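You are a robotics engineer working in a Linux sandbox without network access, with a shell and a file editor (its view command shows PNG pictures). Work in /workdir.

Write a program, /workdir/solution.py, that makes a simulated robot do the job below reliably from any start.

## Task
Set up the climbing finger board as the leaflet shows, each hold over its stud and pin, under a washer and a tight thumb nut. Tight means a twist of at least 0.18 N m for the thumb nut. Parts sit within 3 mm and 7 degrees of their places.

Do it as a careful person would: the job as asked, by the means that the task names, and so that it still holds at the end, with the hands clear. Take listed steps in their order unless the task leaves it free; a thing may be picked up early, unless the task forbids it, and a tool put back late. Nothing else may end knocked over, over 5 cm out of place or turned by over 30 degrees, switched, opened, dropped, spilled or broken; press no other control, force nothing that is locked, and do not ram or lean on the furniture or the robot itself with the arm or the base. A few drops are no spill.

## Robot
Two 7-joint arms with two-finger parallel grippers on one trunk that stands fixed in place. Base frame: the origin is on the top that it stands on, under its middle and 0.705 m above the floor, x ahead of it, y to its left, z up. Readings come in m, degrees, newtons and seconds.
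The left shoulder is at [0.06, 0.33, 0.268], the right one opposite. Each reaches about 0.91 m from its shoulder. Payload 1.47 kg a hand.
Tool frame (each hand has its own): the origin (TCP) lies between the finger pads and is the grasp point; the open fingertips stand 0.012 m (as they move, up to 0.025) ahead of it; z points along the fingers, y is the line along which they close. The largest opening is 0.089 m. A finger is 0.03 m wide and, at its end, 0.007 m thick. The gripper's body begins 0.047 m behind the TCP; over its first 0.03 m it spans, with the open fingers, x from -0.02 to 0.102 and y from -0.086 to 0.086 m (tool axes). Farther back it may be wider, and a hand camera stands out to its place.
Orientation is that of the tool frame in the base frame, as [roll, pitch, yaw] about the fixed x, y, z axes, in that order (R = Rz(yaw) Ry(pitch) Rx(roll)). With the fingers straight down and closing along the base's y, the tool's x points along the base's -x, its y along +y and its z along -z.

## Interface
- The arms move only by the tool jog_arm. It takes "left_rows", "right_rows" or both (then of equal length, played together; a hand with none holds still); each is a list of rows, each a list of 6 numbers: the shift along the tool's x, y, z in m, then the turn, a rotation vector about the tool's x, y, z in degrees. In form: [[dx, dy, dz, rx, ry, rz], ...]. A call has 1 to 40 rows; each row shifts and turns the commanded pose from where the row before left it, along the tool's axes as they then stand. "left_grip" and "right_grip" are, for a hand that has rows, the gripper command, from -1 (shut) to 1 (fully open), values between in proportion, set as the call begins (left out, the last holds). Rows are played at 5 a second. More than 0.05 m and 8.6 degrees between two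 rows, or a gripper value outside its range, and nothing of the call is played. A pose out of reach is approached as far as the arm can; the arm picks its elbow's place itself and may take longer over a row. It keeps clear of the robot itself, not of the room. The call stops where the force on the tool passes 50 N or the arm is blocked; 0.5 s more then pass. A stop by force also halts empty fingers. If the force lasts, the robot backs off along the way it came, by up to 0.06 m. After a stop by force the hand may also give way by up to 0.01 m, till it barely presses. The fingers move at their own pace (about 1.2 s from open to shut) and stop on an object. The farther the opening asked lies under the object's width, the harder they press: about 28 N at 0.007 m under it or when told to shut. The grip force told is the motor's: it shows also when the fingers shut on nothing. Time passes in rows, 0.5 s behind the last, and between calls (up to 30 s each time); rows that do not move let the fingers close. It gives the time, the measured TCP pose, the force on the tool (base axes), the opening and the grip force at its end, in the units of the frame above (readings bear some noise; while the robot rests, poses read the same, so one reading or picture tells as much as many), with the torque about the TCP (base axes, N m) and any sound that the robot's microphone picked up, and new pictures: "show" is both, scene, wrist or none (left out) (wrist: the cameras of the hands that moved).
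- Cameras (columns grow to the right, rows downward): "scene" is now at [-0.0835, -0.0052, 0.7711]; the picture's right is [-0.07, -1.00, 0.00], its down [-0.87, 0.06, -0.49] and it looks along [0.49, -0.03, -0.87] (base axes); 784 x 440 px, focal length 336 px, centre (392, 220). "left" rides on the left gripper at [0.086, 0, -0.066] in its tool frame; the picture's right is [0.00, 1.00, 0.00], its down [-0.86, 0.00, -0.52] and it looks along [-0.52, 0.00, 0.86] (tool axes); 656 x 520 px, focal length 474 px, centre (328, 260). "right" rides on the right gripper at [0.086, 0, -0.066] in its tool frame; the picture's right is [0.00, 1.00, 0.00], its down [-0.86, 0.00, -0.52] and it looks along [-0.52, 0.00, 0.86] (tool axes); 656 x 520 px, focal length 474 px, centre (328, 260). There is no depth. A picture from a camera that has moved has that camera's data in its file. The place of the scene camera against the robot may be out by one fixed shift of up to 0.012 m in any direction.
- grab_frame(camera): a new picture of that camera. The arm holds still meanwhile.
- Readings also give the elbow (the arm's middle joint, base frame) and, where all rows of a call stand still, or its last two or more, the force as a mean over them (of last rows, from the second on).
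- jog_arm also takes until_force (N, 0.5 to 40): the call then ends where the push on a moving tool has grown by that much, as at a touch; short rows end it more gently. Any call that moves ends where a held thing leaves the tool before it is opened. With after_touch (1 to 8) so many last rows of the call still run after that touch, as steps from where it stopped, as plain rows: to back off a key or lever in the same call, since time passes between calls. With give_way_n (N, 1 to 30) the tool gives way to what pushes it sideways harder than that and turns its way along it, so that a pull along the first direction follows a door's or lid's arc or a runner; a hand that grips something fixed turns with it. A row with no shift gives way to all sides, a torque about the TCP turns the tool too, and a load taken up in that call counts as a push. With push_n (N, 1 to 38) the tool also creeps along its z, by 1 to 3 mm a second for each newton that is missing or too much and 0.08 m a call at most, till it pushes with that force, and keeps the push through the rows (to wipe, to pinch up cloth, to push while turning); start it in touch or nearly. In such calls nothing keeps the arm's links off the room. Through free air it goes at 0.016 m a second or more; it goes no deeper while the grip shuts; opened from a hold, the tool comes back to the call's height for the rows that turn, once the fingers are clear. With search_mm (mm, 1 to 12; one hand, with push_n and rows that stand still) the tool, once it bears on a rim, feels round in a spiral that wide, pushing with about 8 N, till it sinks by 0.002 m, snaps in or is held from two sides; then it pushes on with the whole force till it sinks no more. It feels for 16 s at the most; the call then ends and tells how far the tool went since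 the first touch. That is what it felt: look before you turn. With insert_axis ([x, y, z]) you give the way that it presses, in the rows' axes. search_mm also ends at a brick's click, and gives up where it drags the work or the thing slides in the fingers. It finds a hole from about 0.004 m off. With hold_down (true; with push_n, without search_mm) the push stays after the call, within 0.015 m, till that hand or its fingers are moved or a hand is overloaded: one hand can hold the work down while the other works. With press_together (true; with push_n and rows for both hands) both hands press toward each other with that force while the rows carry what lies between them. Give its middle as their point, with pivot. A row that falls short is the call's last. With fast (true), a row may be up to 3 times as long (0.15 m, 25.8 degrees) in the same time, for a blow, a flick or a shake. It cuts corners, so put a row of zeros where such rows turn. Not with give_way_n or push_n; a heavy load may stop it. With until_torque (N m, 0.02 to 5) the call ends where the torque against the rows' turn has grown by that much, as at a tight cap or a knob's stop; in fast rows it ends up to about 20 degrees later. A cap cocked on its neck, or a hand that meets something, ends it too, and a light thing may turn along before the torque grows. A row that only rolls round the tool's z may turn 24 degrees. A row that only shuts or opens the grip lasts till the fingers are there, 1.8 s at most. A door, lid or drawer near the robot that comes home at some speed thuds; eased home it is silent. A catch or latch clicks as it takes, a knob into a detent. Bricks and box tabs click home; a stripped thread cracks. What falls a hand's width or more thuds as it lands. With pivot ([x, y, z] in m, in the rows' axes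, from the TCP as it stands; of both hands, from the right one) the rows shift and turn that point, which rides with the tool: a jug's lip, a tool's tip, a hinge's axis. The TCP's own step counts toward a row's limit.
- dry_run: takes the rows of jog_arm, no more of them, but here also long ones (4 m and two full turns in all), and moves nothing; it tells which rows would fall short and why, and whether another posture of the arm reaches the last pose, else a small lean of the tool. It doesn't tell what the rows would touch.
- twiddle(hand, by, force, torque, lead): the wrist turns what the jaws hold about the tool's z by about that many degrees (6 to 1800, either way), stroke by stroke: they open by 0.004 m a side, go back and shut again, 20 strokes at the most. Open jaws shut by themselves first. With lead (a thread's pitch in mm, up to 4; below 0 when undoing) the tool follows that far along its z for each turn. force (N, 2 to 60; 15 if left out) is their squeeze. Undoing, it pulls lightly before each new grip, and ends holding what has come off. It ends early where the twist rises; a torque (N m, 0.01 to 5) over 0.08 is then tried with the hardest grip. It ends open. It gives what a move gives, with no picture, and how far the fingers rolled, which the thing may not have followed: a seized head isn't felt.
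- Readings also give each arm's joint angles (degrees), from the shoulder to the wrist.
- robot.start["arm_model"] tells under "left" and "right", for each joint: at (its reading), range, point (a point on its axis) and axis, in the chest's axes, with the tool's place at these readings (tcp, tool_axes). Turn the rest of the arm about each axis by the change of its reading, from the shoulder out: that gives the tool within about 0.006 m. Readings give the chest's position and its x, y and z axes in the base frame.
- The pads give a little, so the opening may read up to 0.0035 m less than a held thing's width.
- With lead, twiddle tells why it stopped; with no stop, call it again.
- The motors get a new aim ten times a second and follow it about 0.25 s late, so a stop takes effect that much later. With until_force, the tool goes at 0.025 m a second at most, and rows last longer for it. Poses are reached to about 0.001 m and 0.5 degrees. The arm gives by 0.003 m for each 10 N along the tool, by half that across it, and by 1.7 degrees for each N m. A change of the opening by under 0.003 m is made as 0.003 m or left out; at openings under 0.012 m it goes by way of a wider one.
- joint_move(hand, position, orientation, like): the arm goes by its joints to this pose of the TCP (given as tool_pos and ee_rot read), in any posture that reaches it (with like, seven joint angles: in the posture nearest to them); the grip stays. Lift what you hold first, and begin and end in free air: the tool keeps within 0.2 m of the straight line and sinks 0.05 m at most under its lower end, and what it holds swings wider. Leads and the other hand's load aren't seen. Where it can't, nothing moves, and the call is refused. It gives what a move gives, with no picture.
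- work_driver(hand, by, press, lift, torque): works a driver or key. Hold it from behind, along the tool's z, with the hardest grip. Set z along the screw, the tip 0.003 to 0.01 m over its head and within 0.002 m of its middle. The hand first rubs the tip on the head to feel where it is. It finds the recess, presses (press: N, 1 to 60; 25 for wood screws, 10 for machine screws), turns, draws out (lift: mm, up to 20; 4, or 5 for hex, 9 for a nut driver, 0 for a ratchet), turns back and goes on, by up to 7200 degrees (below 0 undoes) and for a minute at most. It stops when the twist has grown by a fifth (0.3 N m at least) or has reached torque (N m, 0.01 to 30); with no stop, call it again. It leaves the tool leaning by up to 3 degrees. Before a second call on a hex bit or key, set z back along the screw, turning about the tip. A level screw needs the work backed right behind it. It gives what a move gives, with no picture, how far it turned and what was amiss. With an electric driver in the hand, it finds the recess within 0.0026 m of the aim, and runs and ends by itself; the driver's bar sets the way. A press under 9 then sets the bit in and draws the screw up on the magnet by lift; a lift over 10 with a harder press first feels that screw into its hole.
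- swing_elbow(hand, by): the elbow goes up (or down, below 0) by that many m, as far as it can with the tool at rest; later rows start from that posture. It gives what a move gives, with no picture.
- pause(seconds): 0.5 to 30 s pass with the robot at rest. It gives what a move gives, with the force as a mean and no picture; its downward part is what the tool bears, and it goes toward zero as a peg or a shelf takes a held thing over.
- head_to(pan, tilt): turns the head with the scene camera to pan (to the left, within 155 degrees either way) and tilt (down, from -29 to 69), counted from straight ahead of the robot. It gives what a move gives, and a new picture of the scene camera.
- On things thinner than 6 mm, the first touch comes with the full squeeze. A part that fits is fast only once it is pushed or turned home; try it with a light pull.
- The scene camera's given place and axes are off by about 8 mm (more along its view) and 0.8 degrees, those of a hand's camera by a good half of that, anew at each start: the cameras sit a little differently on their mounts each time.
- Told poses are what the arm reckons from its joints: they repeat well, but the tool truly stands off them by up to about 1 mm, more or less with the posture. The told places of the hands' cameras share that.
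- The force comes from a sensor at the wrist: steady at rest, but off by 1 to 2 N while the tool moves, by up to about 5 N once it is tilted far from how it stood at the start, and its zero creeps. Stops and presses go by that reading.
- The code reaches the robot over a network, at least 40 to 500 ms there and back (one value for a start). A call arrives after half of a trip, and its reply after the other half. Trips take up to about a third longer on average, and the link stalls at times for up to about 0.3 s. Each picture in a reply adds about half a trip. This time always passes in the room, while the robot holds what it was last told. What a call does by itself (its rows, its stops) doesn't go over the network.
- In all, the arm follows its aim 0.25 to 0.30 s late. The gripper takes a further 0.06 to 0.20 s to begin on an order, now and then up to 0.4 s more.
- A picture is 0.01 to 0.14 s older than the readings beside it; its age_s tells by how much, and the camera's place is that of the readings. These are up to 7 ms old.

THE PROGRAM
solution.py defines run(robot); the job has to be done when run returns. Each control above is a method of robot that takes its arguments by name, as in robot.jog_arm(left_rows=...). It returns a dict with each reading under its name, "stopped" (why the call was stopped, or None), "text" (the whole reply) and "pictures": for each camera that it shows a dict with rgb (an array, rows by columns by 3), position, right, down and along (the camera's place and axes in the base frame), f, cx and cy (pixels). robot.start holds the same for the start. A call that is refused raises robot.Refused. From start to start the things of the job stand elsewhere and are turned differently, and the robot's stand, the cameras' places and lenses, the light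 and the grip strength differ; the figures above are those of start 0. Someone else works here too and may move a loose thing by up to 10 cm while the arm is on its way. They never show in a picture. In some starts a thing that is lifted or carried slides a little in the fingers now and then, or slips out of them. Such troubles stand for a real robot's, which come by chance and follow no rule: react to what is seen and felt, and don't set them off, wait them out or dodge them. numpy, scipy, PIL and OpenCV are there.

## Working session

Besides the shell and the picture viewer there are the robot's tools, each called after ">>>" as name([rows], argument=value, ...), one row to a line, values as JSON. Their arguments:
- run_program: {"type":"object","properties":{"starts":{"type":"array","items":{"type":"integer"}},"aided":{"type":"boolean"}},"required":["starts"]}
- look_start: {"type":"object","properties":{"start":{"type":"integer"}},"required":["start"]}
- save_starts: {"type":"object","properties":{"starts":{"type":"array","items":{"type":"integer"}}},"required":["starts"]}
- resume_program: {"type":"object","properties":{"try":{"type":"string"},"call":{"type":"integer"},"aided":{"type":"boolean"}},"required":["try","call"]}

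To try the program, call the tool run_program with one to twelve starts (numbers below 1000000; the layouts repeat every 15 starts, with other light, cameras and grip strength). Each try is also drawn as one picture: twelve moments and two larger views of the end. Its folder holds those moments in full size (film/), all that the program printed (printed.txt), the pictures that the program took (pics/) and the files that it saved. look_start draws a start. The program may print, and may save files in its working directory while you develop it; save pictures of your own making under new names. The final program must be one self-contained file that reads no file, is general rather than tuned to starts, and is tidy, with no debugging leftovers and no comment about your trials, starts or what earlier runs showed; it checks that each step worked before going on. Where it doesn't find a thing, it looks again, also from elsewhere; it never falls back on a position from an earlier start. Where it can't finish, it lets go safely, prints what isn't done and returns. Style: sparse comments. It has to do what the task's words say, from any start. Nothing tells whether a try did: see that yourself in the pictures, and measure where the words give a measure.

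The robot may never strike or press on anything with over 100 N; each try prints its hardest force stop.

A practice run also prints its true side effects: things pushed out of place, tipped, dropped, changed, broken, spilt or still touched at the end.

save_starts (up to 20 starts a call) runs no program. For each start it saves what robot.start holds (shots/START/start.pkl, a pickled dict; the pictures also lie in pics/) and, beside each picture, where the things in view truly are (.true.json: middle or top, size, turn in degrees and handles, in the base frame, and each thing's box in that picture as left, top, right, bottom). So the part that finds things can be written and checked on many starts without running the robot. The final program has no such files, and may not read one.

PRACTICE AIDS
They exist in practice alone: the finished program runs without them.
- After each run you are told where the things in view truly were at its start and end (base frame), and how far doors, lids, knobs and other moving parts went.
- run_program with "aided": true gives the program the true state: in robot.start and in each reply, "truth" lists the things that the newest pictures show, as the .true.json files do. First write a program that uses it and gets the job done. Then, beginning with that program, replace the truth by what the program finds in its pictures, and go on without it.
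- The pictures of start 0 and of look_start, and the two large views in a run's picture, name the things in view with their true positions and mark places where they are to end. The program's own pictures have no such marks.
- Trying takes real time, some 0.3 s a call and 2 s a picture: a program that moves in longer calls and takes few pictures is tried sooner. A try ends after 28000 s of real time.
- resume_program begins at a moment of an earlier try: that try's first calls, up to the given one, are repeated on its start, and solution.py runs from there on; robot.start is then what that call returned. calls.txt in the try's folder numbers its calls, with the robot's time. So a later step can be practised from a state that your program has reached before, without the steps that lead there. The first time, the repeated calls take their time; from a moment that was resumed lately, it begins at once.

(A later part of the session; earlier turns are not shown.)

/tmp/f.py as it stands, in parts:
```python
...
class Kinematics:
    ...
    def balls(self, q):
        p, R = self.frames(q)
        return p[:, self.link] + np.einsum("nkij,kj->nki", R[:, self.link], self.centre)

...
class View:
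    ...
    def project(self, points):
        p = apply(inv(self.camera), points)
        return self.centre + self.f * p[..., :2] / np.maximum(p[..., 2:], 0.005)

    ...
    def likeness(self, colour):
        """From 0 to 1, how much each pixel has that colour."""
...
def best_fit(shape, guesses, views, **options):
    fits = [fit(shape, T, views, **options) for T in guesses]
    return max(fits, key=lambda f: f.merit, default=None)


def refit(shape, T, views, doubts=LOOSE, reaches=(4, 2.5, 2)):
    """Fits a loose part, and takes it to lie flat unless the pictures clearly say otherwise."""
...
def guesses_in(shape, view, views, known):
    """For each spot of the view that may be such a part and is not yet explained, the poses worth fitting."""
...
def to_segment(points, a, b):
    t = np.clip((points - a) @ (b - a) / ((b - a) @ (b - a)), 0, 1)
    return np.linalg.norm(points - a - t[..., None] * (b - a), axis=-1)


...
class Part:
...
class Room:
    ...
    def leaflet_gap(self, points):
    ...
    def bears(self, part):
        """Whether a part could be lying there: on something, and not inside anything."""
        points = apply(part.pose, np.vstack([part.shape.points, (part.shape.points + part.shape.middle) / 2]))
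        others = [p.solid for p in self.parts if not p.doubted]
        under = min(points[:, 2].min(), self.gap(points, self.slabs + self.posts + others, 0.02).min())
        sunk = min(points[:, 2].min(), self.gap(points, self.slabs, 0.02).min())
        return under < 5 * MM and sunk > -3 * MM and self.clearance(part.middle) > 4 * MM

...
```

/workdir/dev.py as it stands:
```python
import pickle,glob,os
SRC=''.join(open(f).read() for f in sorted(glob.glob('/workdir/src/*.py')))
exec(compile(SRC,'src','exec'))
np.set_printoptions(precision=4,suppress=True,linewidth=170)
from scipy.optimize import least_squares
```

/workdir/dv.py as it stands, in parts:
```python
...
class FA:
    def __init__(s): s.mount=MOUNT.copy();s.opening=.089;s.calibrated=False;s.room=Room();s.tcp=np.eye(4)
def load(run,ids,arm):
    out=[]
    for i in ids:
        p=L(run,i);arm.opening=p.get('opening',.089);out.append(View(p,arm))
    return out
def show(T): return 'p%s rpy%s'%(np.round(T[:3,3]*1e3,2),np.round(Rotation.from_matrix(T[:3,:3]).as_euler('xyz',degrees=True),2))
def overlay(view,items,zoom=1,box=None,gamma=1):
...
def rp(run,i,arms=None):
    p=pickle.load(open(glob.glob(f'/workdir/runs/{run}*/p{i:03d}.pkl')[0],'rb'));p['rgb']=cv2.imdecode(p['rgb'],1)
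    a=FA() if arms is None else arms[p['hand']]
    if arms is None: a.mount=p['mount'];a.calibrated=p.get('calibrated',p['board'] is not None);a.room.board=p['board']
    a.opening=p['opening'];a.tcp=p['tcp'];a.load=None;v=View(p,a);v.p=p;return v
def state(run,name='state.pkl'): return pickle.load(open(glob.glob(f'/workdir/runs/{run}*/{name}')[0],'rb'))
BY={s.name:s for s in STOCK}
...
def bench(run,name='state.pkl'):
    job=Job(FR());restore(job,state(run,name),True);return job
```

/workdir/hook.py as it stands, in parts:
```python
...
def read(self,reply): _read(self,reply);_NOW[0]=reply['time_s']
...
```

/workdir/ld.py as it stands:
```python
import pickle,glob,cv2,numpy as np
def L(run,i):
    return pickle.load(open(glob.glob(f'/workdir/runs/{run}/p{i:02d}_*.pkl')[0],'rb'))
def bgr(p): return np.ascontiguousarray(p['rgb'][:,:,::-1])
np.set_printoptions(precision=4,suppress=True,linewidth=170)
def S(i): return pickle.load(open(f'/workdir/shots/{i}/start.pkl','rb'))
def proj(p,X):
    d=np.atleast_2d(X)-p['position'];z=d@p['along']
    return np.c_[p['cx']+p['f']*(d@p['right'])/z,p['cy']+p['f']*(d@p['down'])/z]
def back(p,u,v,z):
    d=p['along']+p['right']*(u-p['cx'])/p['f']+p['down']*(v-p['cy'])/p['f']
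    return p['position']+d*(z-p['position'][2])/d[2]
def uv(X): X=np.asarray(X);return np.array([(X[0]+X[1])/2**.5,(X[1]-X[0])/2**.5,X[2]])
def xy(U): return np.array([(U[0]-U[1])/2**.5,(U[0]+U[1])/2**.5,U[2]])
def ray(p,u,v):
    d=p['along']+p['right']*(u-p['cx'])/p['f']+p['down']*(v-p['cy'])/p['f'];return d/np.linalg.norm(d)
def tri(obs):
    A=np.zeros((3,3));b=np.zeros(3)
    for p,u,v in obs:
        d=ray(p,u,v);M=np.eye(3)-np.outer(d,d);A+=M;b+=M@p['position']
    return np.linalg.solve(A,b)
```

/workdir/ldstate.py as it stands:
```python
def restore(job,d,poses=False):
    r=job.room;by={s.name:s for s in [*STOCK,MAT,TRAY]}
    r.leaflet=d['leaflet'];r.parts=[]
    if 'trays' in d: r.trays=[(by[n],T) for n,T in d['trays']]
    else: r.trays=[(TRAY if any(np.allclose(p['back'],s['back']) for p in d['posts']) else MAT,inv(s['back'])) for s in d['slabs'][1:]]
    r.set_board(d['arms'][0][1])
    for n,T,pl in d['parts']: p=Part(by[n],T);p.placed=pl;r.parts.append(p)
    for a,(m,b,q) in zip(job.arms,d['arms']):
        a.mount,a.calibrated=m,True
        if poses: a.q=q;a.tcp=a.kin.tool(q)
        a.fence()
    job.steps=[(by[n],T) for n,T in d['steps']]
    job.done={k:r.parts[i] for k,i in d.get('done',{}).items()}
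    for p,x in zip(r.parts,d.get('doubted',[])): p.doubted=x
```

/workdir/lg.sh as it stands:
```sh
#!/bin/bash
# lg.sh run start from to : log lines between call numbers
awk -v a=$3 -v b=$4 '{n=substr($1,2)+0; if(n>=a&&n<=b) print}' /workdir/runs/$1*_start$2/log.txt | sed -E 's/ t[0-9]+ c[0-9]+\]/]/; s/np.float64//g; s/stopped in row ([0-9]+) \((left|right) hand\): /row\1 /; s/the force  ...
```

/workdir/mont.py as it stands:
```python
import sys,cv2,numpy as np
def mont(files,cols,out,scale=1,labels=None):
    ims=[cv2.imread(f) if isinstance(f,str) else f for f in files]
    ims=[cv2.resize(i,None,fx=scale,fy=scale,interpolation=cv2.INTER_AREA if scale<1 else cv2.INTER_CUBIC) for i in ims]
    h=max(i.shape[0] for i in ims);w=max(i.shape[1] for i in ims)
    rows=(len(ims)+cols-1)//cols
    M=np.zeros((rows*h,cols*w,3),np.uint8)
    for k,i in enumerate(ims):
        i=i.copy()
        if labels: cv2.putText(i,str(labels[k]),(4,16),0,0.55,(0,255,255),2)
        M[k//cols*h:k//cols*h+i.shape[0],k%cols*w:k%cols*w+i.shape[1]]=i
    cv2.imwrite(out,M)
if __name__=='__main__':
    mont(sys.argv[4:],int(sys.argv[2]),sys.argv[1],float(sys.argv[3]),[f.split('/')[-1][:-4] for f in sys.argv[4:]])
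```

View /workdir/runs/018_start35/film.png

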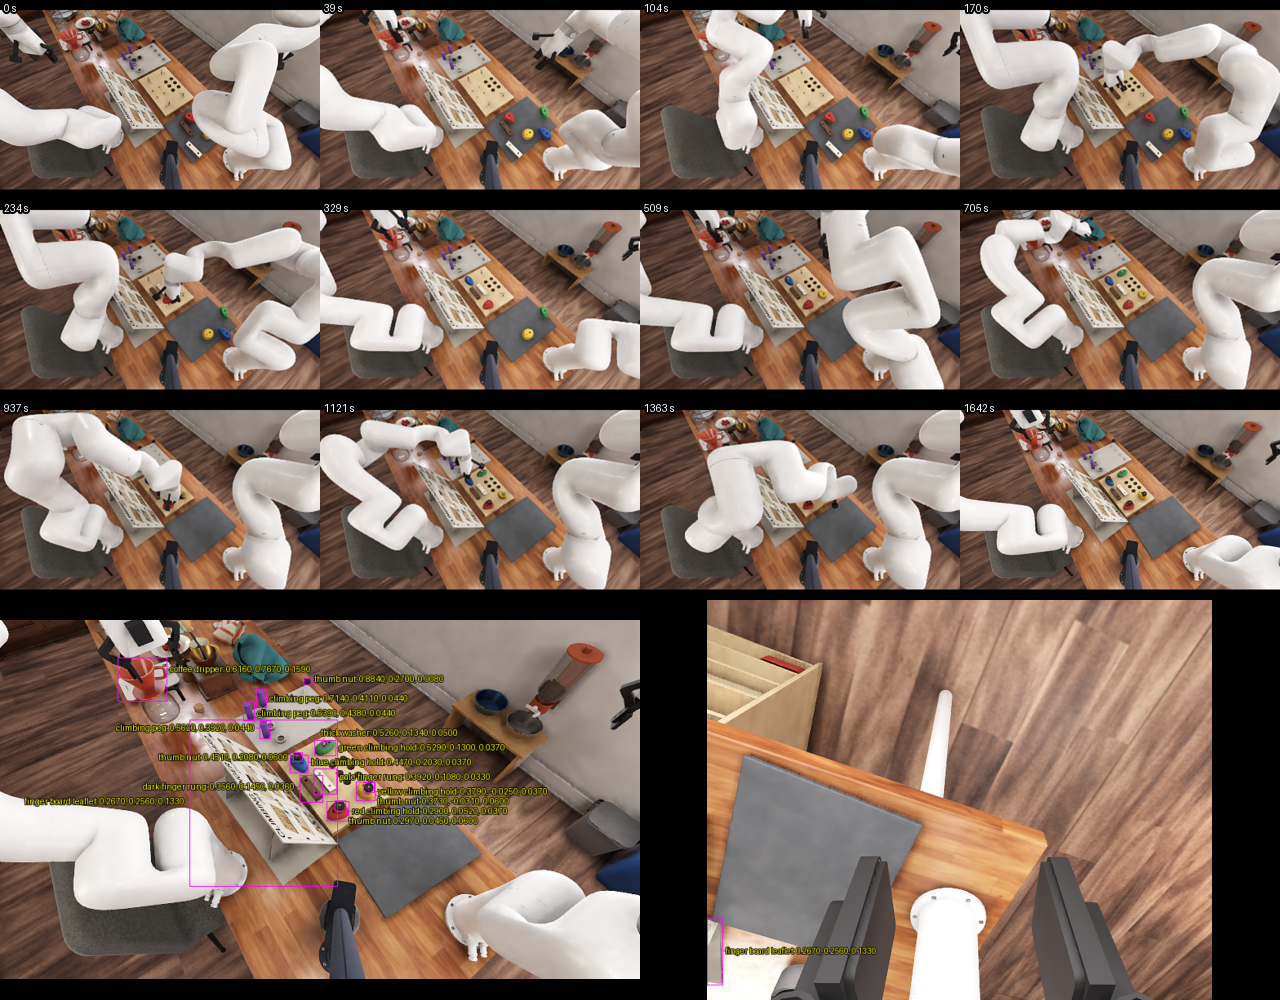

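```bash
cd /workdir && cat > t4.py <<'E'
exec(open('dv.py').read())
for s in (25,26,27,28,29,30,32,34,35,37):
    d=state(f'018_start{s}','state0.pkl')
    print(s,'leaflet',show(d['leaflet']),'board',show(d['board']),len(d['parts']),[n for n,T in d['trays']])
d=state('018_start35','state0.pkl')
for n,T,p in d['parts']: print(n,show(T))
ims=[]
for i in (27,28,29,30,31,32):
    v=rp('018_start37',i-1);ims.append(overlay(v,[(BY['dark rung'],[T for n,T in v.p['parts'] if n=='dark rung'][0])]))
mont(ims,3,'v/a.png',.9,list(range(26,32)))
E
python t4.py; sed -n 1,200p runs/018_start35/calls.txt | sed -n 176,212p | cut -c1-250
```

```text
25 leaflet p[307.94 201.64  -0.79] rpy[-0.01  0.01 45.03] board p[416.62  93.4    0.42] rpy[-0.06 -0.01 44.8 ] 17 ['mat', 'tray']
26 leaflet p[306.78 198.9    1.  ] rpy[ 0.02  0.01 44.52] board p[416.12  93.23  -0.23] rpy[-0.03  0.01 45.07] 17 ['mat', 'tray']
27 leaflet p[308.26 202.16  -0.48] rpy[-0.01  0.01 44.99] board p[415.09  92.65   0.37] rpy[-0.02  0.03 45.04] 17 ['mat', 'tray']
28 leaflet p[306.12 201.7   -0.86] rpy[-0.   -0.   44.76] board p[416.3   93.26   0.28] rpy[-0.03 -0.03 44.86] 17 ['mat', 'tray']
29 leaflet p[306.98 200.68   0.57] rpy[ 0.02 -0.02 45.07] board p[415.98  93.67   0.58] rpy[-0.02 -0.02 44.95] 17 ['mat', 'tray']
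30 leaflet p[308.36 200.26   2.32] rpy[ 0.01 -0.01 45.06] board p[415.59  93.38   0.31] rpy[-0.01 -0.01 44.83] 17 ['mat', 'tray']
32 leaflet p[306.56 203.57  -0.35] rpy[ 0.    0.   45.01] board p[415.65  92.92  -0.29] rpy[-0.01  0.   45.15] 17 ['mat', 'tray']
34 leaflet p[309.46 200.89   0.72] rpy[ 0.   -0.02 44.92] board p[415.67  93.32   0.4 ] rpy[-0.02 -0.02 44.93] 16 ['mat', 'tray']
35 leaflet p[306.34 203.07   0.16] rpy[ 0.01  0.   44.94] board p[415.07  92.19   1.77] rpy[-0.02  0.04 45.3 ] 16 ['mat', 'tray']
37 leaflet p[307.7  200.83   1.88] rpy[ 0.02  0.   45.  ] board p[416.03  93.61  -0.13] rpy[-0.02 -0.04 45.06] 17 ['mat', 'tray']
dark rung p[176.16 -69.15   9.36] rpy[ 0.   -0.   44.79]
pale rung p[  72.7  -115.46    9.35] rpy[ 0.    0.   53.39]
red hold p[250.36 -75.76   9.36] rpy[   0.     -0.   -134.29]
blue hold p[ 181.04 -282.44    9.32] rpy[ 0.   -0.   51.36]
green hold p[ 318.32 -278.66    9.32] rpy[  -0.     -0.   -165.09]
washer p[764.85 229.39  16.53] rpy[-0.    0.   15.08]
washer p[682.48 146.39  16.47] rpy[0.   0.   7.69]
washer p[723.81 187.97  16.5 ] rpy[  0.     0.   -13.73]
washer p[805.5  270.18  20.72] rpy[0.   0.   5.46]
thumb nut p[665.54 329.49   9.68] rpy[ 0.  -0.  99.7]
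thumb nut p[631.13 363.31   9.89] rpy[ 0.   -0.   14.06]
thumb nut p[778.85 358.01   5.92] rpy[ 13.29  -1.42 142.35]
thumb nut p[876.98 266.49   2.35] rpy[  -0.      0.   -114.69]
peg p[555.9  355.15  10.08] rpy[-0.    0.    2.58]
peg p[708.79 411.14   9.86] rpy[ 0.    0.   32.17]
peg p[634.27 439.07  10.16] rpy[ -0.    -0.   -97.27]
176 335.3 s joint_move
177 335.5 s grab_frame
178 341.8 s joint_move
179 343.3 s joint_move
180 345.0 s joint_move
181 347.7 s joint_move
182 350.4 s joint_move
183 352.0 s joint_move
184 355.6 s joint_move
185 357.3 s joint_move
186 359.7 s joint_move
187 362.0 s joint_move
188 363.6 s joint_move
189 363.9 s grab_frame
190 366.2 s jog_arm
191 366.4 s grab_frame
192 368.7 s joint_move
193 369.0 s grab_frame
194 372.4 s jog_arm
195 376.4 s jog_arm
196 376.6 s grab_frame
197 378.4 s jog_arm
198 382.1 s jog_arm
199 385.0 s jog_arm
200 385.2 s grab_frame
```

View /workdir/v/a.png

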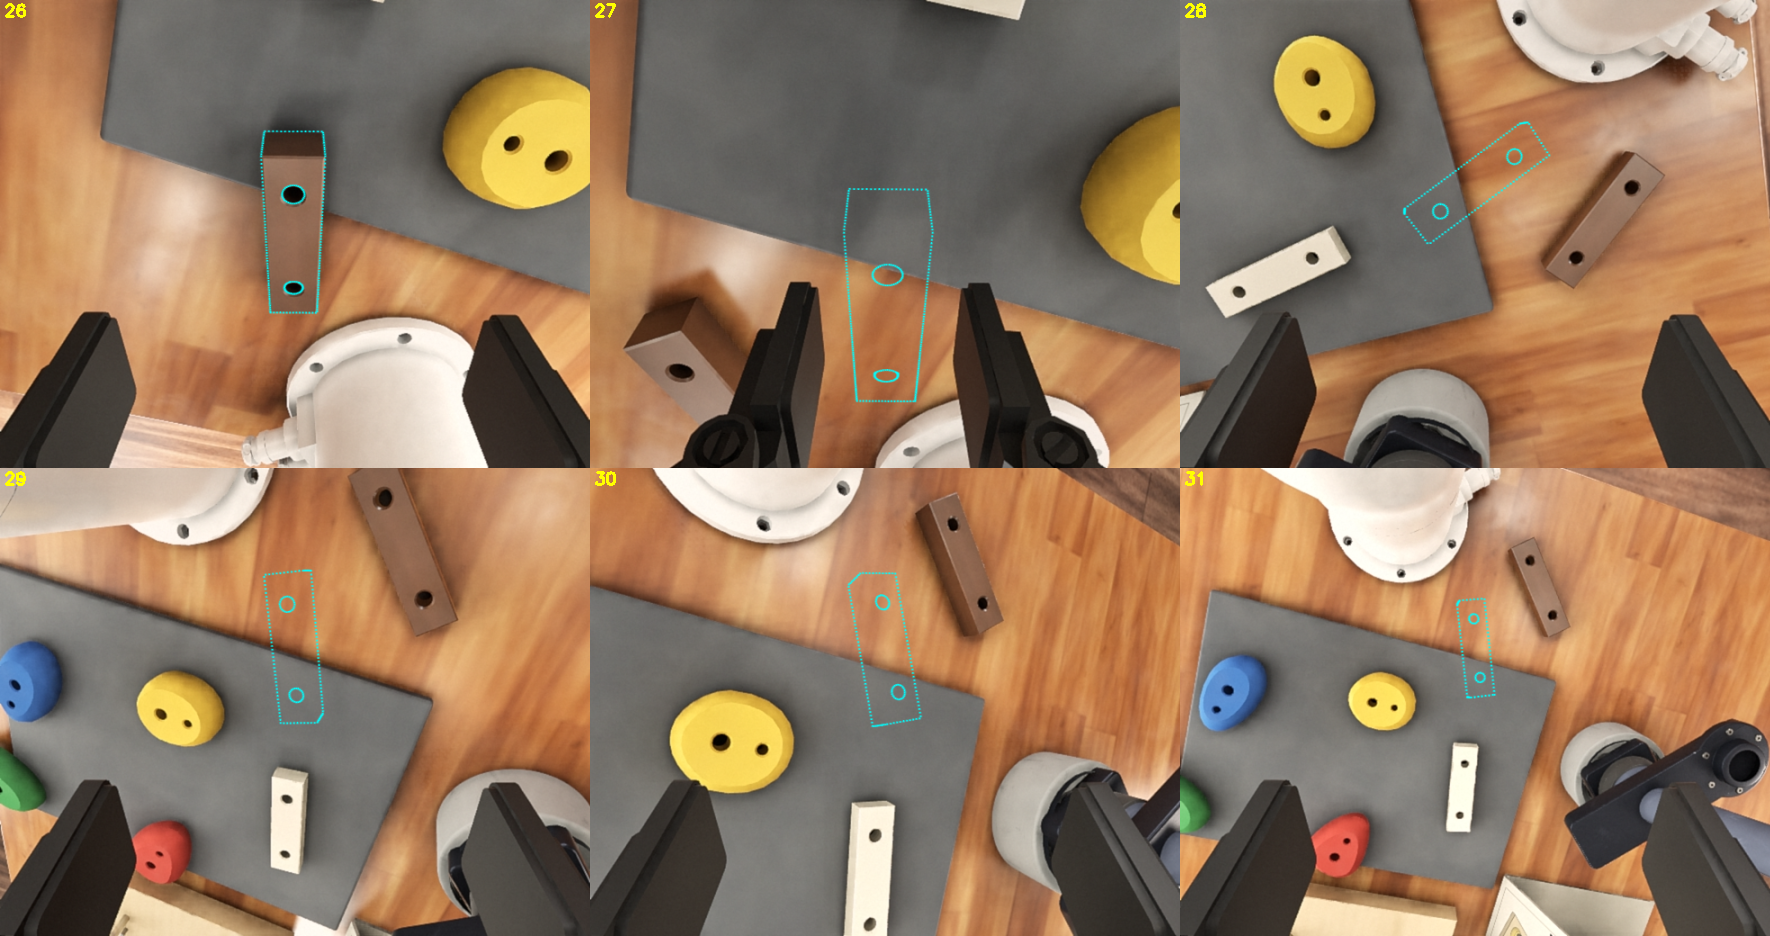

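```bash
cd /workdir && cat > t4.py <<'E'
exec(open('dv.py').read())
job=bench('018_start37','state0.pkl');arms={a.hand:a for a in job.arms}
V=[rp('018_start37',i,arms) for i in (28,29,30)]
shape=BY['dark rung']
for v in V:
    for g in guesses_in(shape,v,V,[]):
        if not g: continue
        f=best_fit(shape,g,V,doubts=(10, 10, 6, 15, 15, 20), reaches=(12, 8, 5, 3, 2))
        f2=refit(shape,f.pose,V)
        print(len(g),show(g[0]),'->',show(f.pose),'%.2f %.2f'%(f.score,f.holes),'%.2f %.2f'%(f2.score,f2.holes),job.room.bears(Part(shape,f2.pose)))
ims=[v.likeness('dark')[...,None].repeat(3,2)*255 for v in V]
job=bench('018_start35','state0.pkl');arms={a.hand:a for a in job.arms}
for i in range(26):
    p=pickle.load(open(f'runs/018_start35/p{i:03d}.pkl','rb'));print(i,p['hand'],p['calibrated'],end='; ')
V=[rp('018_start35',i,arms) for i in range(10,15)]
shape=BY['yellow hold']
for v in V:
    for g in guesses_in(shape,v,V,[]):
        if not g: continue
        f=best_fit(shape,g,V,doubts=(10, 10, 6, 15, 15, 20), reaches=(12, 8, 5, 3, 2))
        print(len(g),show(g[0]),'->',show(f.pose),'%.2f %.2f'%(f.score,f.holes))
ims+=[v.rgb[:,:,::-1] for v in V[2:]]+[v.likeness('yellow')[...,None].repeat(3,2)*255 for v in V[2:]]
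mont([np.ascontiguousarray(i).astype(np.uint8) for i in ims],3,'v/a.png',.7,list(range(9)))
v=V[3];px=v.project([[.166,-.187,.03]])[0]
print(px,cv2.cvtColor(v.smooth/255,cv2.COLOR_RGB2HSV)[int(px[1])-20:int(px[1])+21:10,int(px[0])-15])
E
python t4.py
```

```text
3 p[ -21.75 -205.25    0.  ] rpy[  0.     0.   -94.24] -> p[ -20.44 -205.26   -0.01] rpy[  4.08   0.27 -94.64] 0.52 0.89 0.51 0.85 True
3 p[  13.59 -260.33    0.  ] rpy[  0.     0.   -43.53] -> p[  12.6  -260.85   -5.74] rpy[  7.87   3.88 -42.4 ] 0.18 0.54 0.20 0.59 False
3 p[  -5.64 -271.76    0.  ] rpy[ 0.    0.   92.86] -> p[  -4.55 -273.26    0.21] rpy[-8.49 -0.24 93.58] 0.11 0.30 0.09 0.25 True
3 p[ -13.43 -208.88    0.  ] rpy[   0.      0.   -113.05] -> p[ -14.17 -206.71    0.06] rpy[  -1.13   -0.04 -111.05] 0.21 0.53 0.21 0.55 True
3 p[ 109.21 -262.41    0.  ] rpy[   0.      0.   -141.01] -> p[ 109.16 -262.35   -5.04] rpy[  -4.96    4.29 -140.72] 0.17 0.56 0.17 0.56 False
3 p[ 104.53 -254.09    0.  ] rpy[   0.      0.   -160.56] -> p[ 101.4  -254.63    2.5 ] rpy[  -1.67  -13.77 -165.03] 0.08 0.24 0.06 0.20 True
3 p[ 104.53 -256.69    0.  ] rpy[   0.      0.   -126.25] -> p[ 103.11 -256.78   -4.11] rpy[  -4.81    5.92 -124.72] 0.16 0.54 0.16 0.52 False
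3 p[ -21.84 -205.32    0.  ] rpy[ 0.    0.   84.61] -> p[ -20.51 -205.21   -0.06] rpy[-3.9  -0.36 85.36] 0.52 0.89 0.52 0.87 True
3 p[ 106.97 -265.82    0.  ] rpy[   0.      0.   -147.77] -> p[ 110.36 -263.59   -4.93] rpy[  -3.5     4.78 -143.05] 0.18 0.56 0.17 0.54 False
3 p[ 103.84 -263.21    0.  ] rpy[   0.      0.   -139.64] -> p[ 107.48 -262.11   -6.71] rpy[  -5.47    1.1  -138.5 ] 0.17 0.55 0.18 0.58 False
3 p[ 181.55 -300.76    0.  ] rpy[  0.     0.   -45.76] -> p[ 182.06 -308.42   -2.41] rpy[-20.27  -6.78 -48.17] 0.14 0.38 0.14 0.40 False
3 p[  98.63 -257.47    0.  ] rpy[   0.      0.   -123.69] -> p[ 101.46 -257.11   -6.05] rpy[  -5.44    2.14 -122.78] 0.16 0.51 0.15 0.50 False
3 p[ 134.09 -253.3     0.  ] rpy[  0.     0.   -44.24] -> p[ 123.8  -262.88    5.7 ] rpy[-37.19  -3.65 -44.58] 0.19 0.13 0.22 0.14 False
3 p[  66.29 -186.55    0.  ] rpy[  0.     0.   -45.78] -> p[  60.83 -187.      8.26] rpy[  3.07   0.92 -45.09] 0.23 0.14 0.20 0.14 True
3 p[   4.75 -163.08    0.  ] rpy[   0.      0.   -148.67] -> p[   5.74 -163.39    1.7 ] rpy[   2.5    2.4 -149.2] 0.19 0.59 0.18 0.57 True
3 p[ 124.18 -243.91    0.  ] rpy[  0.   0. -45.] -> p[ 115.38 -256.25    4.26] rpy[-44.87  -3.36 -44.76] 0.24 0.16 0.25 0.14 False
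3 p[  99.67 -256.43    0.  ] rpy[ 0.    0.   10.39] -> p[ 100.26 -254.79    0.9 ] rpy[ 3.1  -4.9  13.06] 0.07 0.19 0.06 0.17 True
3 p[  96.54 -253.82    0.  ] rpy[ 0.   0.  16.5] -> p[  97.76 -253.52   -1.56] rpy[ 0.73  1.32 18.01] 0.07 0.21 0.07 0.22 True
3 p[ 166.43 -285.11    0.  ] rpy[  0.     0.   136.47] -> p[ 160.1  -285.42    3.65] rpy[  3.92  -0.54 135.06] 0.20 0.32 0.19 0.22 True
4 p[ -17.7  -212.05   12.  ] rpy[  90.    0. -105.] -> p[ -20.97 -205.22   -0.34] rpy[  3.19   0.51 -94.77] 0.53 0.84 0.54 0.91 True
4 p[ -69.96 -180.81    0.  ] rpy[  0.   0. 165.] -> p[ -68.29 -174.93   12.32] rpy[93.11  1.68 -6.76] 0.06 0.06 0.09 0.09 False
4 p[ 171.69 -297.06   12.  ] rpy[ 90.   0. -45.] -> p[ 171.86 -294.03   12.66] rpy[ 91.6   -4.25 -46.91] 0.15 0.15 0.15 0.15 True
1 p[92.38 -3.19  0.  ] rpy[   0.    0. -135.] -> p[92.44 -7.98  3.79] rpy[  12.28    0.5  -135.29] 0.26 0.04 0.25 0.02 True
5 p[ 475.06 -141.35    0.  ] rpy[   0.    0. -165.] -> p[ 473.42 -136.87    1.12] rpy[ 3.67  2.87 18.34] 0.27 0.35 0.25 0.32 True
3 p[ -21.57 -205.77    0.  ] rpy[  0.     0.   -94.32] -> p[ -20.33 -205.43    0.72] rpy[  3.02   0.   -94.4 ] 0.55 0.87 0.51 0.85 True
3 p[ 130.72 -270.44    0.  ] rpy[   0.      0.   -176.82] -> p[ 127.75 -270.1    -3.08] rpy[ -1.34  -1.24 179.86] 0.07 0.19 0.06 0.18 False
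3 p[ 141.67 -280.87    0.  ] rpy[0.   0.   3.24] -> p[ 142.5  -283.58   -7.2 ] rpy[ 0.29 -7.37  3.74] 0.08 0.24 0.06 0.19 False
4 p[-226.01 -181.06    0.  ] rpy[  0.   0. -45.] -> p[-220.01 -170.34   10.35] rpy[ 87.68   0.23 -44.98] 0.46 0.36 0.47 0.38 True
4 p[-119.01   47.51    0.  ] rpy[  0.   0. 150.] -> p[-125.38   31.31   12.91] rpy[ 95.48  13.08 160.99] 0.22 0.22 0.28 0.03 False
4 p[71.66 13.54 26.  ] rpy[  0.   0. 135.] -> p[67.    3.72 29.07] rpy[ -0.54 -17.28 -63.75] 0.15 0.15 0.15 0.14 False
0 right False; 1 right False; 2 right False; 3 right False; 4 right False; 5 right False; 6 right False; 7 right False; 8 right False; 9 right True; 10 right True; 11 right True; 12 right True; 13 right True; 14 right True; 15 left False; 16 left False; 17 left False; 18 left False; 19 left False; 20 left False; 21 left True; 22 left True; 23 left True; 24 left True; 25 left True; [204.5844 122.8675] [[58.6826  0.459   0.99  ]
 [35.5233  0.8804  0.2852]
 [60.2576  0.4787  0.9961]
 [59.7789  0.4707  0.9987]
 [60.1482  0.4672  0.9932]]
```

View /workdir/v/a.png

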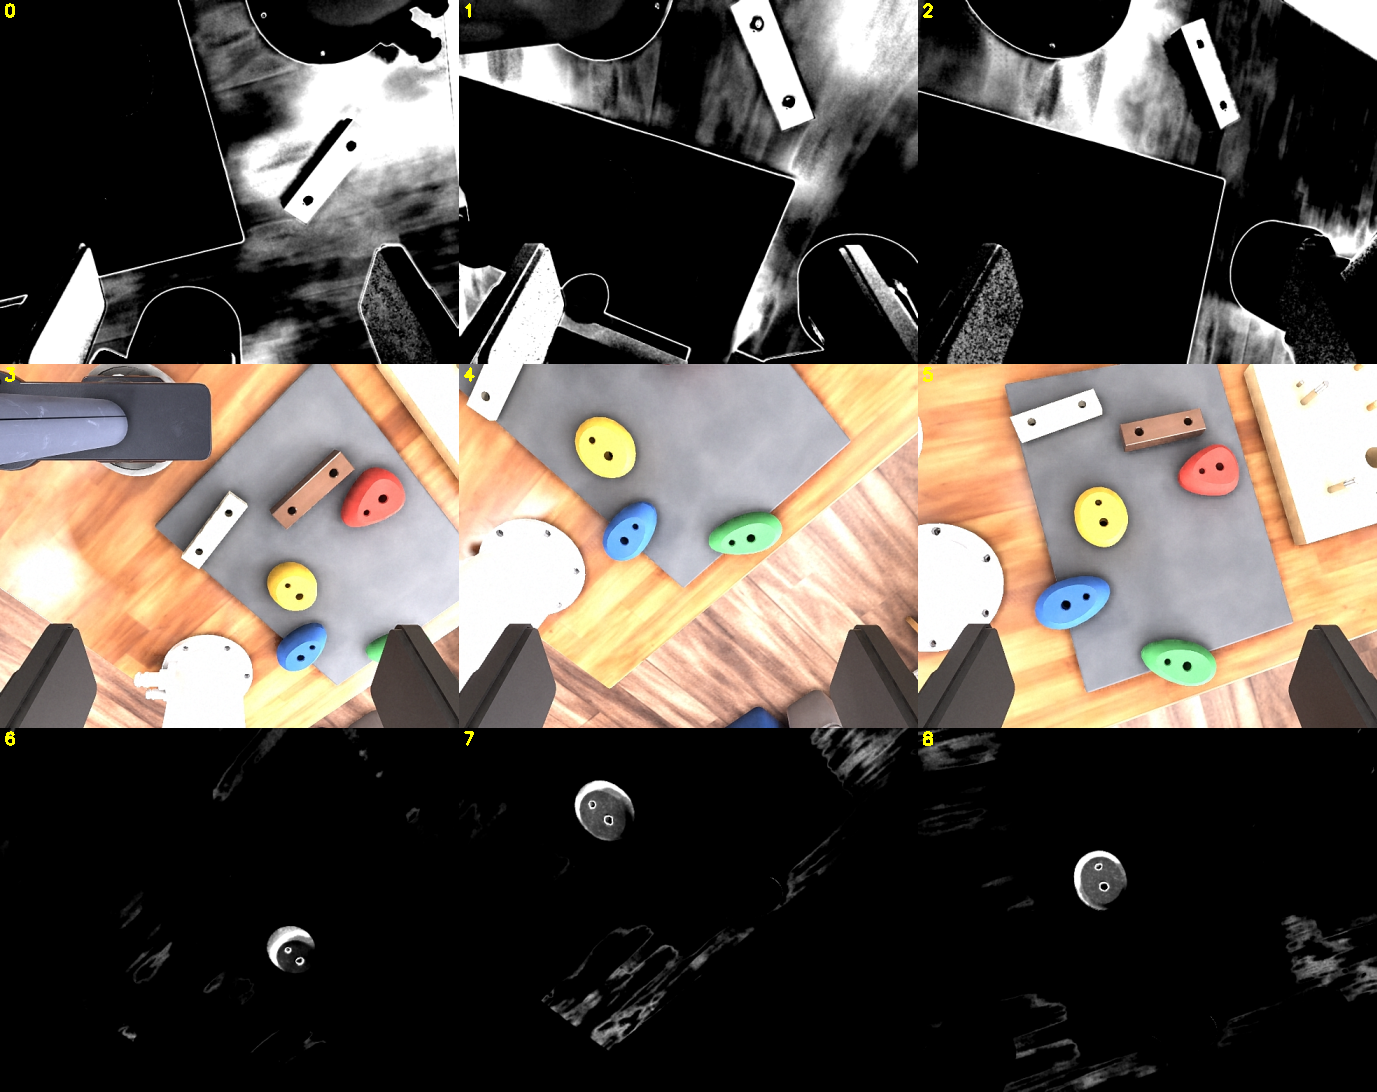

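```bash
cd /workdir && cat > t4.py <<'E'
exec(open('dv.py').read())
job=bench('018_start35','state0.pkl');arms={a.hand:a for a in job.arms};room=job.room
a=arms['left'];kin=a.kin
ims=[]
for i in (58,59,60,61,62,63,64):
    v=rp('018_start35',i,arms);q=v.p['q']
    B=kin.balls(q[None])[0]
    lg=room.leaflet_gap(B)-kin.radius
    mg=np.min([to_segment(B,np.array(x),np.array(y))-r for x,y,r in MAST],0)-kin.radius
    print(i,v.p['hand'],q,show(v.tool),'leaf %.1f link %d'%(lg.min()*1e3,kin.link[lg.argmin()]),B[lg.argmin()],'mast %.1f link %d'%(mg.min()*1e3,kin.link[mg.argmin()]),B[mg.argmin()])
    ims.append(overlay(v,[(LEAFLET,room.leaflet)]))
mont(ims,4,'v/a.png',.6,list(range(58,65)))
E
python t4.py; ./lg.sh 018 35 595 690 250 | grep -v -E "^\S+ \S+ (left [0-9-]|aimed|lifted|closed|in hand)"; echo == 28; ./lg.sh 018 28 735 770 250
```

```text
58 left [ 98.4 -53.4 -56.2 152.5 -29.7  50.2 -54.7] p[286.8  59.5 209.1] rpy[-171.8  -23.3 -123.3] leaf 63.7 link 1 [0.0601 0.33   0.2679] mast 174.5 link 7 [0.2506 0.0795 0.2017]
59 right [  69.7  -59.5  -43.4  159.3   -7.4   73.2 -105. ] p[ 213.9 -165.7  206.8] rpy[171.8 -28.2 153.9] leaf 5.0 link 7 [0.1926 0.2012 0.1996] mast 186.3 link 7 [0.2344 0.1291 0.2101]
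60 right [ 81.5 -40.7  -7.5 152.8  -5.1  70.2 -72.1] p[137.7 -80.  215.4] rpy[-177.5    0.6  149.8] leaf 18.6 link 7 [0.1166 0.1164 0.2157] mast 55.3 link 7 [0.0608 0.0319 0.2869]
61 right [  63.   -68.8  -67.3  159.2  -15.2   77.2 -121.2] p[ 234.3 -220.6  179. ] rpy[155.6 -39.4 163. ] leaf -26.0 link 7 [0.2276 0.3029 0.1999] mast 226.1 link 1 [0.0066 0.3028 0.2679]
62 left [ 89.7 -67.3 -59.5 162.8 -43.5  45.8 -21.4] p[284.3  84.  199.6] rpy[-179.6  -32.2  -90.5] leaf 63.7 link 1 [0.0601 0.33   0.2679] mast 167.7 link 7 [0.2427 0.0832 0.1979]
63 left [ 88.9 -68.2 -79.4 154.1 -27.3  47.  -47.5] p[336.7 122.6 173.4] rpy[160.9 -43.2 -79.8] leaf 37.8 link 5 [0.344  0.3488 0.3013] mast 225.4 link 7 [0.2961 0.1235 0.1819]
64 left [101.6 -44.5 -36.6 156.6 -40.4  49.9 -29.9] p[222.8  24.9 204.1] rpy[-163.    -6.  -124.2] leaf 63.7 link 1 [0.0601 0.33   0.2679] mast 106.7 link 7 [0.1892 0.0459 0.1901]
[597 p142] track thumb nut p[777.1 358.4 2.3] r[13.8 -2.5 143.0] sc 0.76 h 0.93 seen 1.00 last 0.75 moved 1.2 turn 1.0
[599 p143] track thumb nut p[777.6 358.7 1.6] r[13.4 -2.2 142.5] sc 0.77 h 0.87 seen 1.00 last 0.75 moved 0.8 turn 0.6
[604 p143] REFUSED joint_move was refused: it found no way there; nothing moved
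[604 p143] refused leg 2 [137.5 -17.7 -99.1 97.2 -34.2 52.6 -99.3] [123.17 23.84 -66.73 127.57 -12.11 42.29 -82.5 ] p[376.7 -26.4 123.4] r[-179.9 29.9 -150.0] gap 36.0
[608 p144] board p[411.8 93.5 1.0] r[-0.1 0.1 45.8] sc 0.62 seen 0.74
[612 p144] left jog_arm {'until_force': 6} | row5 TOUCH | hardest press of base, trunk or arm so far: 43 N stops so far: 1 ~ F [-3.5 -0.7 1.8] z97.9
[613 p144] left jog_arm {'until_force': 6} | row4 TOUCH | hardest press of base, trunk or arm so far: 43 N stops so far: 1 ~ F [-3.2 -0.6 2.1] z98.1
[615 p145] board p[411.5 92.9 1.4] r[-0.1 0.1 45.8] sc 0.62 seen 0.75
[619 p145] left jog_arm {'until_force': 6} | row7 TOUCH | hardest press of base, trunk or arm so far: 43 N stops so far: 1 ~ F [-1.3 -1.3 0.7] z97.9
[620 p145] left jog_arm {'until_force': 6} | row3 TOUCH | hardest press of base, trunk or arm so far: 43 N stops so far: 1 ~ F [-1.2 -1.3 1.2] z98.0
[622 p146] board p[411.7 93.2 0.8] r[-0.1 0.2 45.8] sc 0.64 seen 0.76
[626 p146] left jog_arm {'until_force': 6} | row5 TOUCH | hardest press of base, trunk or arm so far: 43 N stops so far: 1 ~ F [-1.2 -1.4 1.4] z99.0
[627 p146] left jog_arm {'until_force': 6} | row4 TOUCH | hardest press of base, trunk or arm so far: 43 N stops so far: 1 ~ F [-0.7 -1.4 1. ] z99.0
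[629 p147] board p[411.7 93.4 0.5] r[-0.1 0.1 45.8] sc 0.65 seen 0.74
[633 p147] left jog_arm {'until_force': 6} | row9 TOUCH | hardest press of base, trunk or arm so far: 43 N stops so far: 1 ~ F [-0.8 -1. 1.3] z92.6
[637 p149] board p[412.0 93.4 0.4] r[-0.2 0.1 45.7] sc 0.78 seen 0.75
[637 p149] seen_at thumb nut p[-0.4 0.3 0.2] r[-0.1 0.1 0.5] sc 0.69 h 0.90 seen 1.00
[640 p149] straddle [115.3 35.7 -71.5 123.1 43.8 53.3 48.8] p[374.3 -27.0 88.7] r[-179.9 0.1 31.0]
[641 p149] left twiddle {'by': 600} | None | hardest press of base, trunk or arm so far: 43 N stops so far: 1 fingers rolled: 600.0 strokes: 5 F [-0.7 -1. 0.5] z87.6
[641 p149] turned 600 of 2225 [ 61.4 13.2 -12.8 126.2 3.5 40.7 16.6] gap 41.0 p[375.4 -27.4 87.6] r[-179.5 -0.5 -29.7]
[642 p149] left twiddle {'by': 600} | None | hardest press of base, trunk or arm so far: 43 N stops so far: 1 fingers rolled: 600.0 strokes: 5 F [-0.7 -1.1 0.5] z85.6
[642 p149] turned 1200 of 2225 [ 35.7 13. 13.2 127.1 -6.3 39.4 -36.3] gap 41.0 p[375.4 -26.3 85.6] r[-178.5 -0.1 -89.8]
[643 p149] left twiddle {'by': 600} | the arm was blocked| the left upper arm leant on something, up to 39 N hardest press of base, trunk or arm so far: 43 N stops so far: 2 stopped: ~ fingers rolled: 150.0 strokes: 3 F [-0.6 -0.8 0.4] z85.1
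[643 p149] turned 1350 of 2225 [ -23.8 61.1 86.1 121.3 -68. 73. -176.6] gap -26.9 p[374.9 -25.9 85.1] r[178.4 -0.6 90.2]
[644 p149] left jog_arm {} | None | the left forearm leant on something, up to 20 N hardest press of base, trunk or arm so far: 43 N stops so far: 2 F [ 0.5 3.3 -10.9] z111.2
[646 p150] left jog_arm {} | None | the left forearm leant on something, up to 21 N hardest press of base, trunk or arm so far: 43 N stops so far: 2 F [ 0. 2.4 -10.2] z119.9
[647 p151] board p[416.1 93.5 0.1] r[0.0 0.0 45.3] sc 0.12 seen 0.29
[647 p151] seen_at thumb nut p[-0.1 -0.6 0.6] r[0.2 0.1 8.7] sc 0.09 h 0.25 seen 1.00
[648 p151] left jog_arm {'left_grip': 1.0} | None | the left forearm leant on something, up to 16 N hardest press of base, trunk or arm so far: 43 N stops so far: 2 F [-0.7 -1.2 0.4] z124.2
[649 p151] left joint_move {} | None | the left forearm leant on something, up to 7 N hardest press of base, trunk or arm so far: 43 N stops so far: 2 F [-0.7 -1.5 0.7] z310.0
[656 p154] board p[412.6 89.2 2.5] r[-0.2 -0.0 45.7] sc 0.84 seen 0.96
[665 p157] board p[411.9 91.1 1.0] r[0.0 -0.0 45.2] sc 0.81 seen 0.54
[665 p157] look_around [ 0.38 -0.03 0.06] 3 [] 17
[668 p157] straddle [ 95.4 11.4 -51.6 134.9 14.4 38.9 -50.6] p[374.3 -29.3 82.5] r[-179.9 -0.1 83.7]
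[669 p157] right twiddle {'by': 600} | None | hardest press of base, trunk or arm so far: 43 N stops so far: 2 fingers rolled: 600.0 strokes: 4 F [0.4 0. 0.5] z79.9
[669 p157] turned 600 of 626 [114.5 23.5 -71.5 133.6 34. 43.9 175.1] gap 41.0 p[374.9 -30.2 79.9] r[179.5 -0.2 -156.6]
[670 p157] right twiddle {'by': 600} | TIGHT | hardest press of base, trunk or arm so far: 43 N stops so far: 2 fingers rolled: 205.0 strokes: 4 stopped: ~ F [0.3 0.4 0.7] z78.3
[671 p157] right twiddle {'by': 120} | TIGHT | hardest press of base, trunk or arm so far: 43 N stops so far: 2 fingers rolled: 1.0 strokes: 2 stopped: ~ F [0.1 0.5 0.7] z78.2
[671 p157] turned 806 of 626 [ 73.3 8.3 -29.5 135.8 7.5 36.9 1.4] gap 41.0 p[373.2 -29.9 78.2] r[-179.6 -0.2 36.7]
[675 p159] board p[410.8 90.1 1.1] r[0.0 -0.0 45.0] sc 0.70 seen 0.22
[675 p159] seen_at thumb nut p[0.3 -0.3 0.5] r[0.4 1.0 17.2] sc 0.61 h 0.81 seen 1.00
[675 p159] STEP 13
[676 p159] PLAN thumb nut True left cost 9.0 p[870.9 268.5 30.4] r[-180.0 -40.0 -10.2] -> p[521.3 133.8 91.0] r[-180.0 -40.0 -0.0] open 42
[679 p160] track thumb nut p[871.5 268.8 0.1] r[0.0 -0.0 -117.4] sc 0.17 h 0.20 seen 1.00 last 0.17 moved 3.5 turn 2.2
[679 p160] TROUBLE the thumb nut is not where it was
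[685 p163] look_around [0.87 0.27 0.01] 3 [] 17
== 28
[735 p145] hemmed [ 161.8 -54.1 -146.7 88.7 -110.8 56.9 126.3] gap 41.0 z 58.8
[735 p145] lifted [-0.2 -0.1 0. ]
[736 p145] left swing_elbow {'by': 0.03} | None | left hand out of reach, approached as far as the arm can: row 1 F [ 0. 0.7 -1.5] z59.1
[737 p145] hemmed [ 163.6 -51.6 -149.5 89.1 -108. 55.1 125.9] gap 41.0 z 70.4
[738 p145] left swing_elbow {'by': 0.03} | None | left hand out of reach, approached as far as the arm can: row 1 F [-0.1 0.9 -1.4] z71.6
[739 p145] hemmed [ 165.3 -49.2 -152. 89.6 -105.3 53.4 125.2] gap 41.0 z 84.0
[740 p145] left swing_elbow {'by': 0.03} | None | left hand out of reach, approached as far as the arm can: row 1 F [-0.2 0.6 -1.6] z85.0
[741 p145] hemmed [ 166.9 -47. -154.5 90. -102.8 51.8 124.4] gap 41.0 z 96.2
[742 p145] left swing_elbow {'by': 0.03} | None | left hand out of reach, approached as far as the arm can: row 1 F [-0.1 0.9 -1.7] z97.4
[743 p145] hemmed [ 171.4 -44.1 -161. 90.2 -98.2 48.3 123.7] gap 41.0 z 110.3
[744 p145] left swing_elbow {'by': 0.03} | None | left hand out of reach, approached as far as the arm can: row 1 F [ 0.1 0.7 -1.6] z110.4
[745 p145] hemmed [ 168.3 -43.7 -156.6 90.4 -98.9 50.2 121.9] gap 41.0 z 123.0
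[750 p145] left jog_arm {'until_force': 4} | row16 TOUCH | ~ F [ 0.1 1. -1.3] z90.5
[752 p146] in hand peg [-0.82 -0.09 -0.36] [-0.75 3.15 -0.01] sc 0.49 h 0.49 seen 0.49 open 24.4
[752 p146] in hand peg [ 0.57 0.03 -3.05] [-0.16 -2.13 0.01] sc 0.85 h 0.85 seen 0.50 open 24.4
[752 p146] board p[414.1 95.4 -0.3] r[-0.0 -0.0 45.0] sc 0.60 seen 0.30
[753 p146] left jog_arm {} | row34 the force on the tool passed its limit at 54 N (the readings are from | stops so far: 1, the hardest at 54 N ~ F [-0.5 1.9 0.2] z55.2
[753 p146] TROUBLE the left arm fell short: row34 the force on the tool passed its limit at 54 N (the readings are from after the stop)
[754 p146] REFUSED joint_move was refused: it found no way there; nothing moved
[754 p146] refused leg 2 [ 134.2 -47.4 -102. 110.6 -20.4 60.2 97.8] [ 140. 12.21 -104.93 131.2 50.71 92.24 -25.77] p[208.2 2.2 209.3] r[131.9 21.2 -49.2] gap 60.1
[759 p147] in hand peg [ 0.01 -0.01 0.15] [ 0.07 1.07 -0.07] sc 0.19 h 0.19 seen 0.56 open 24.4
```

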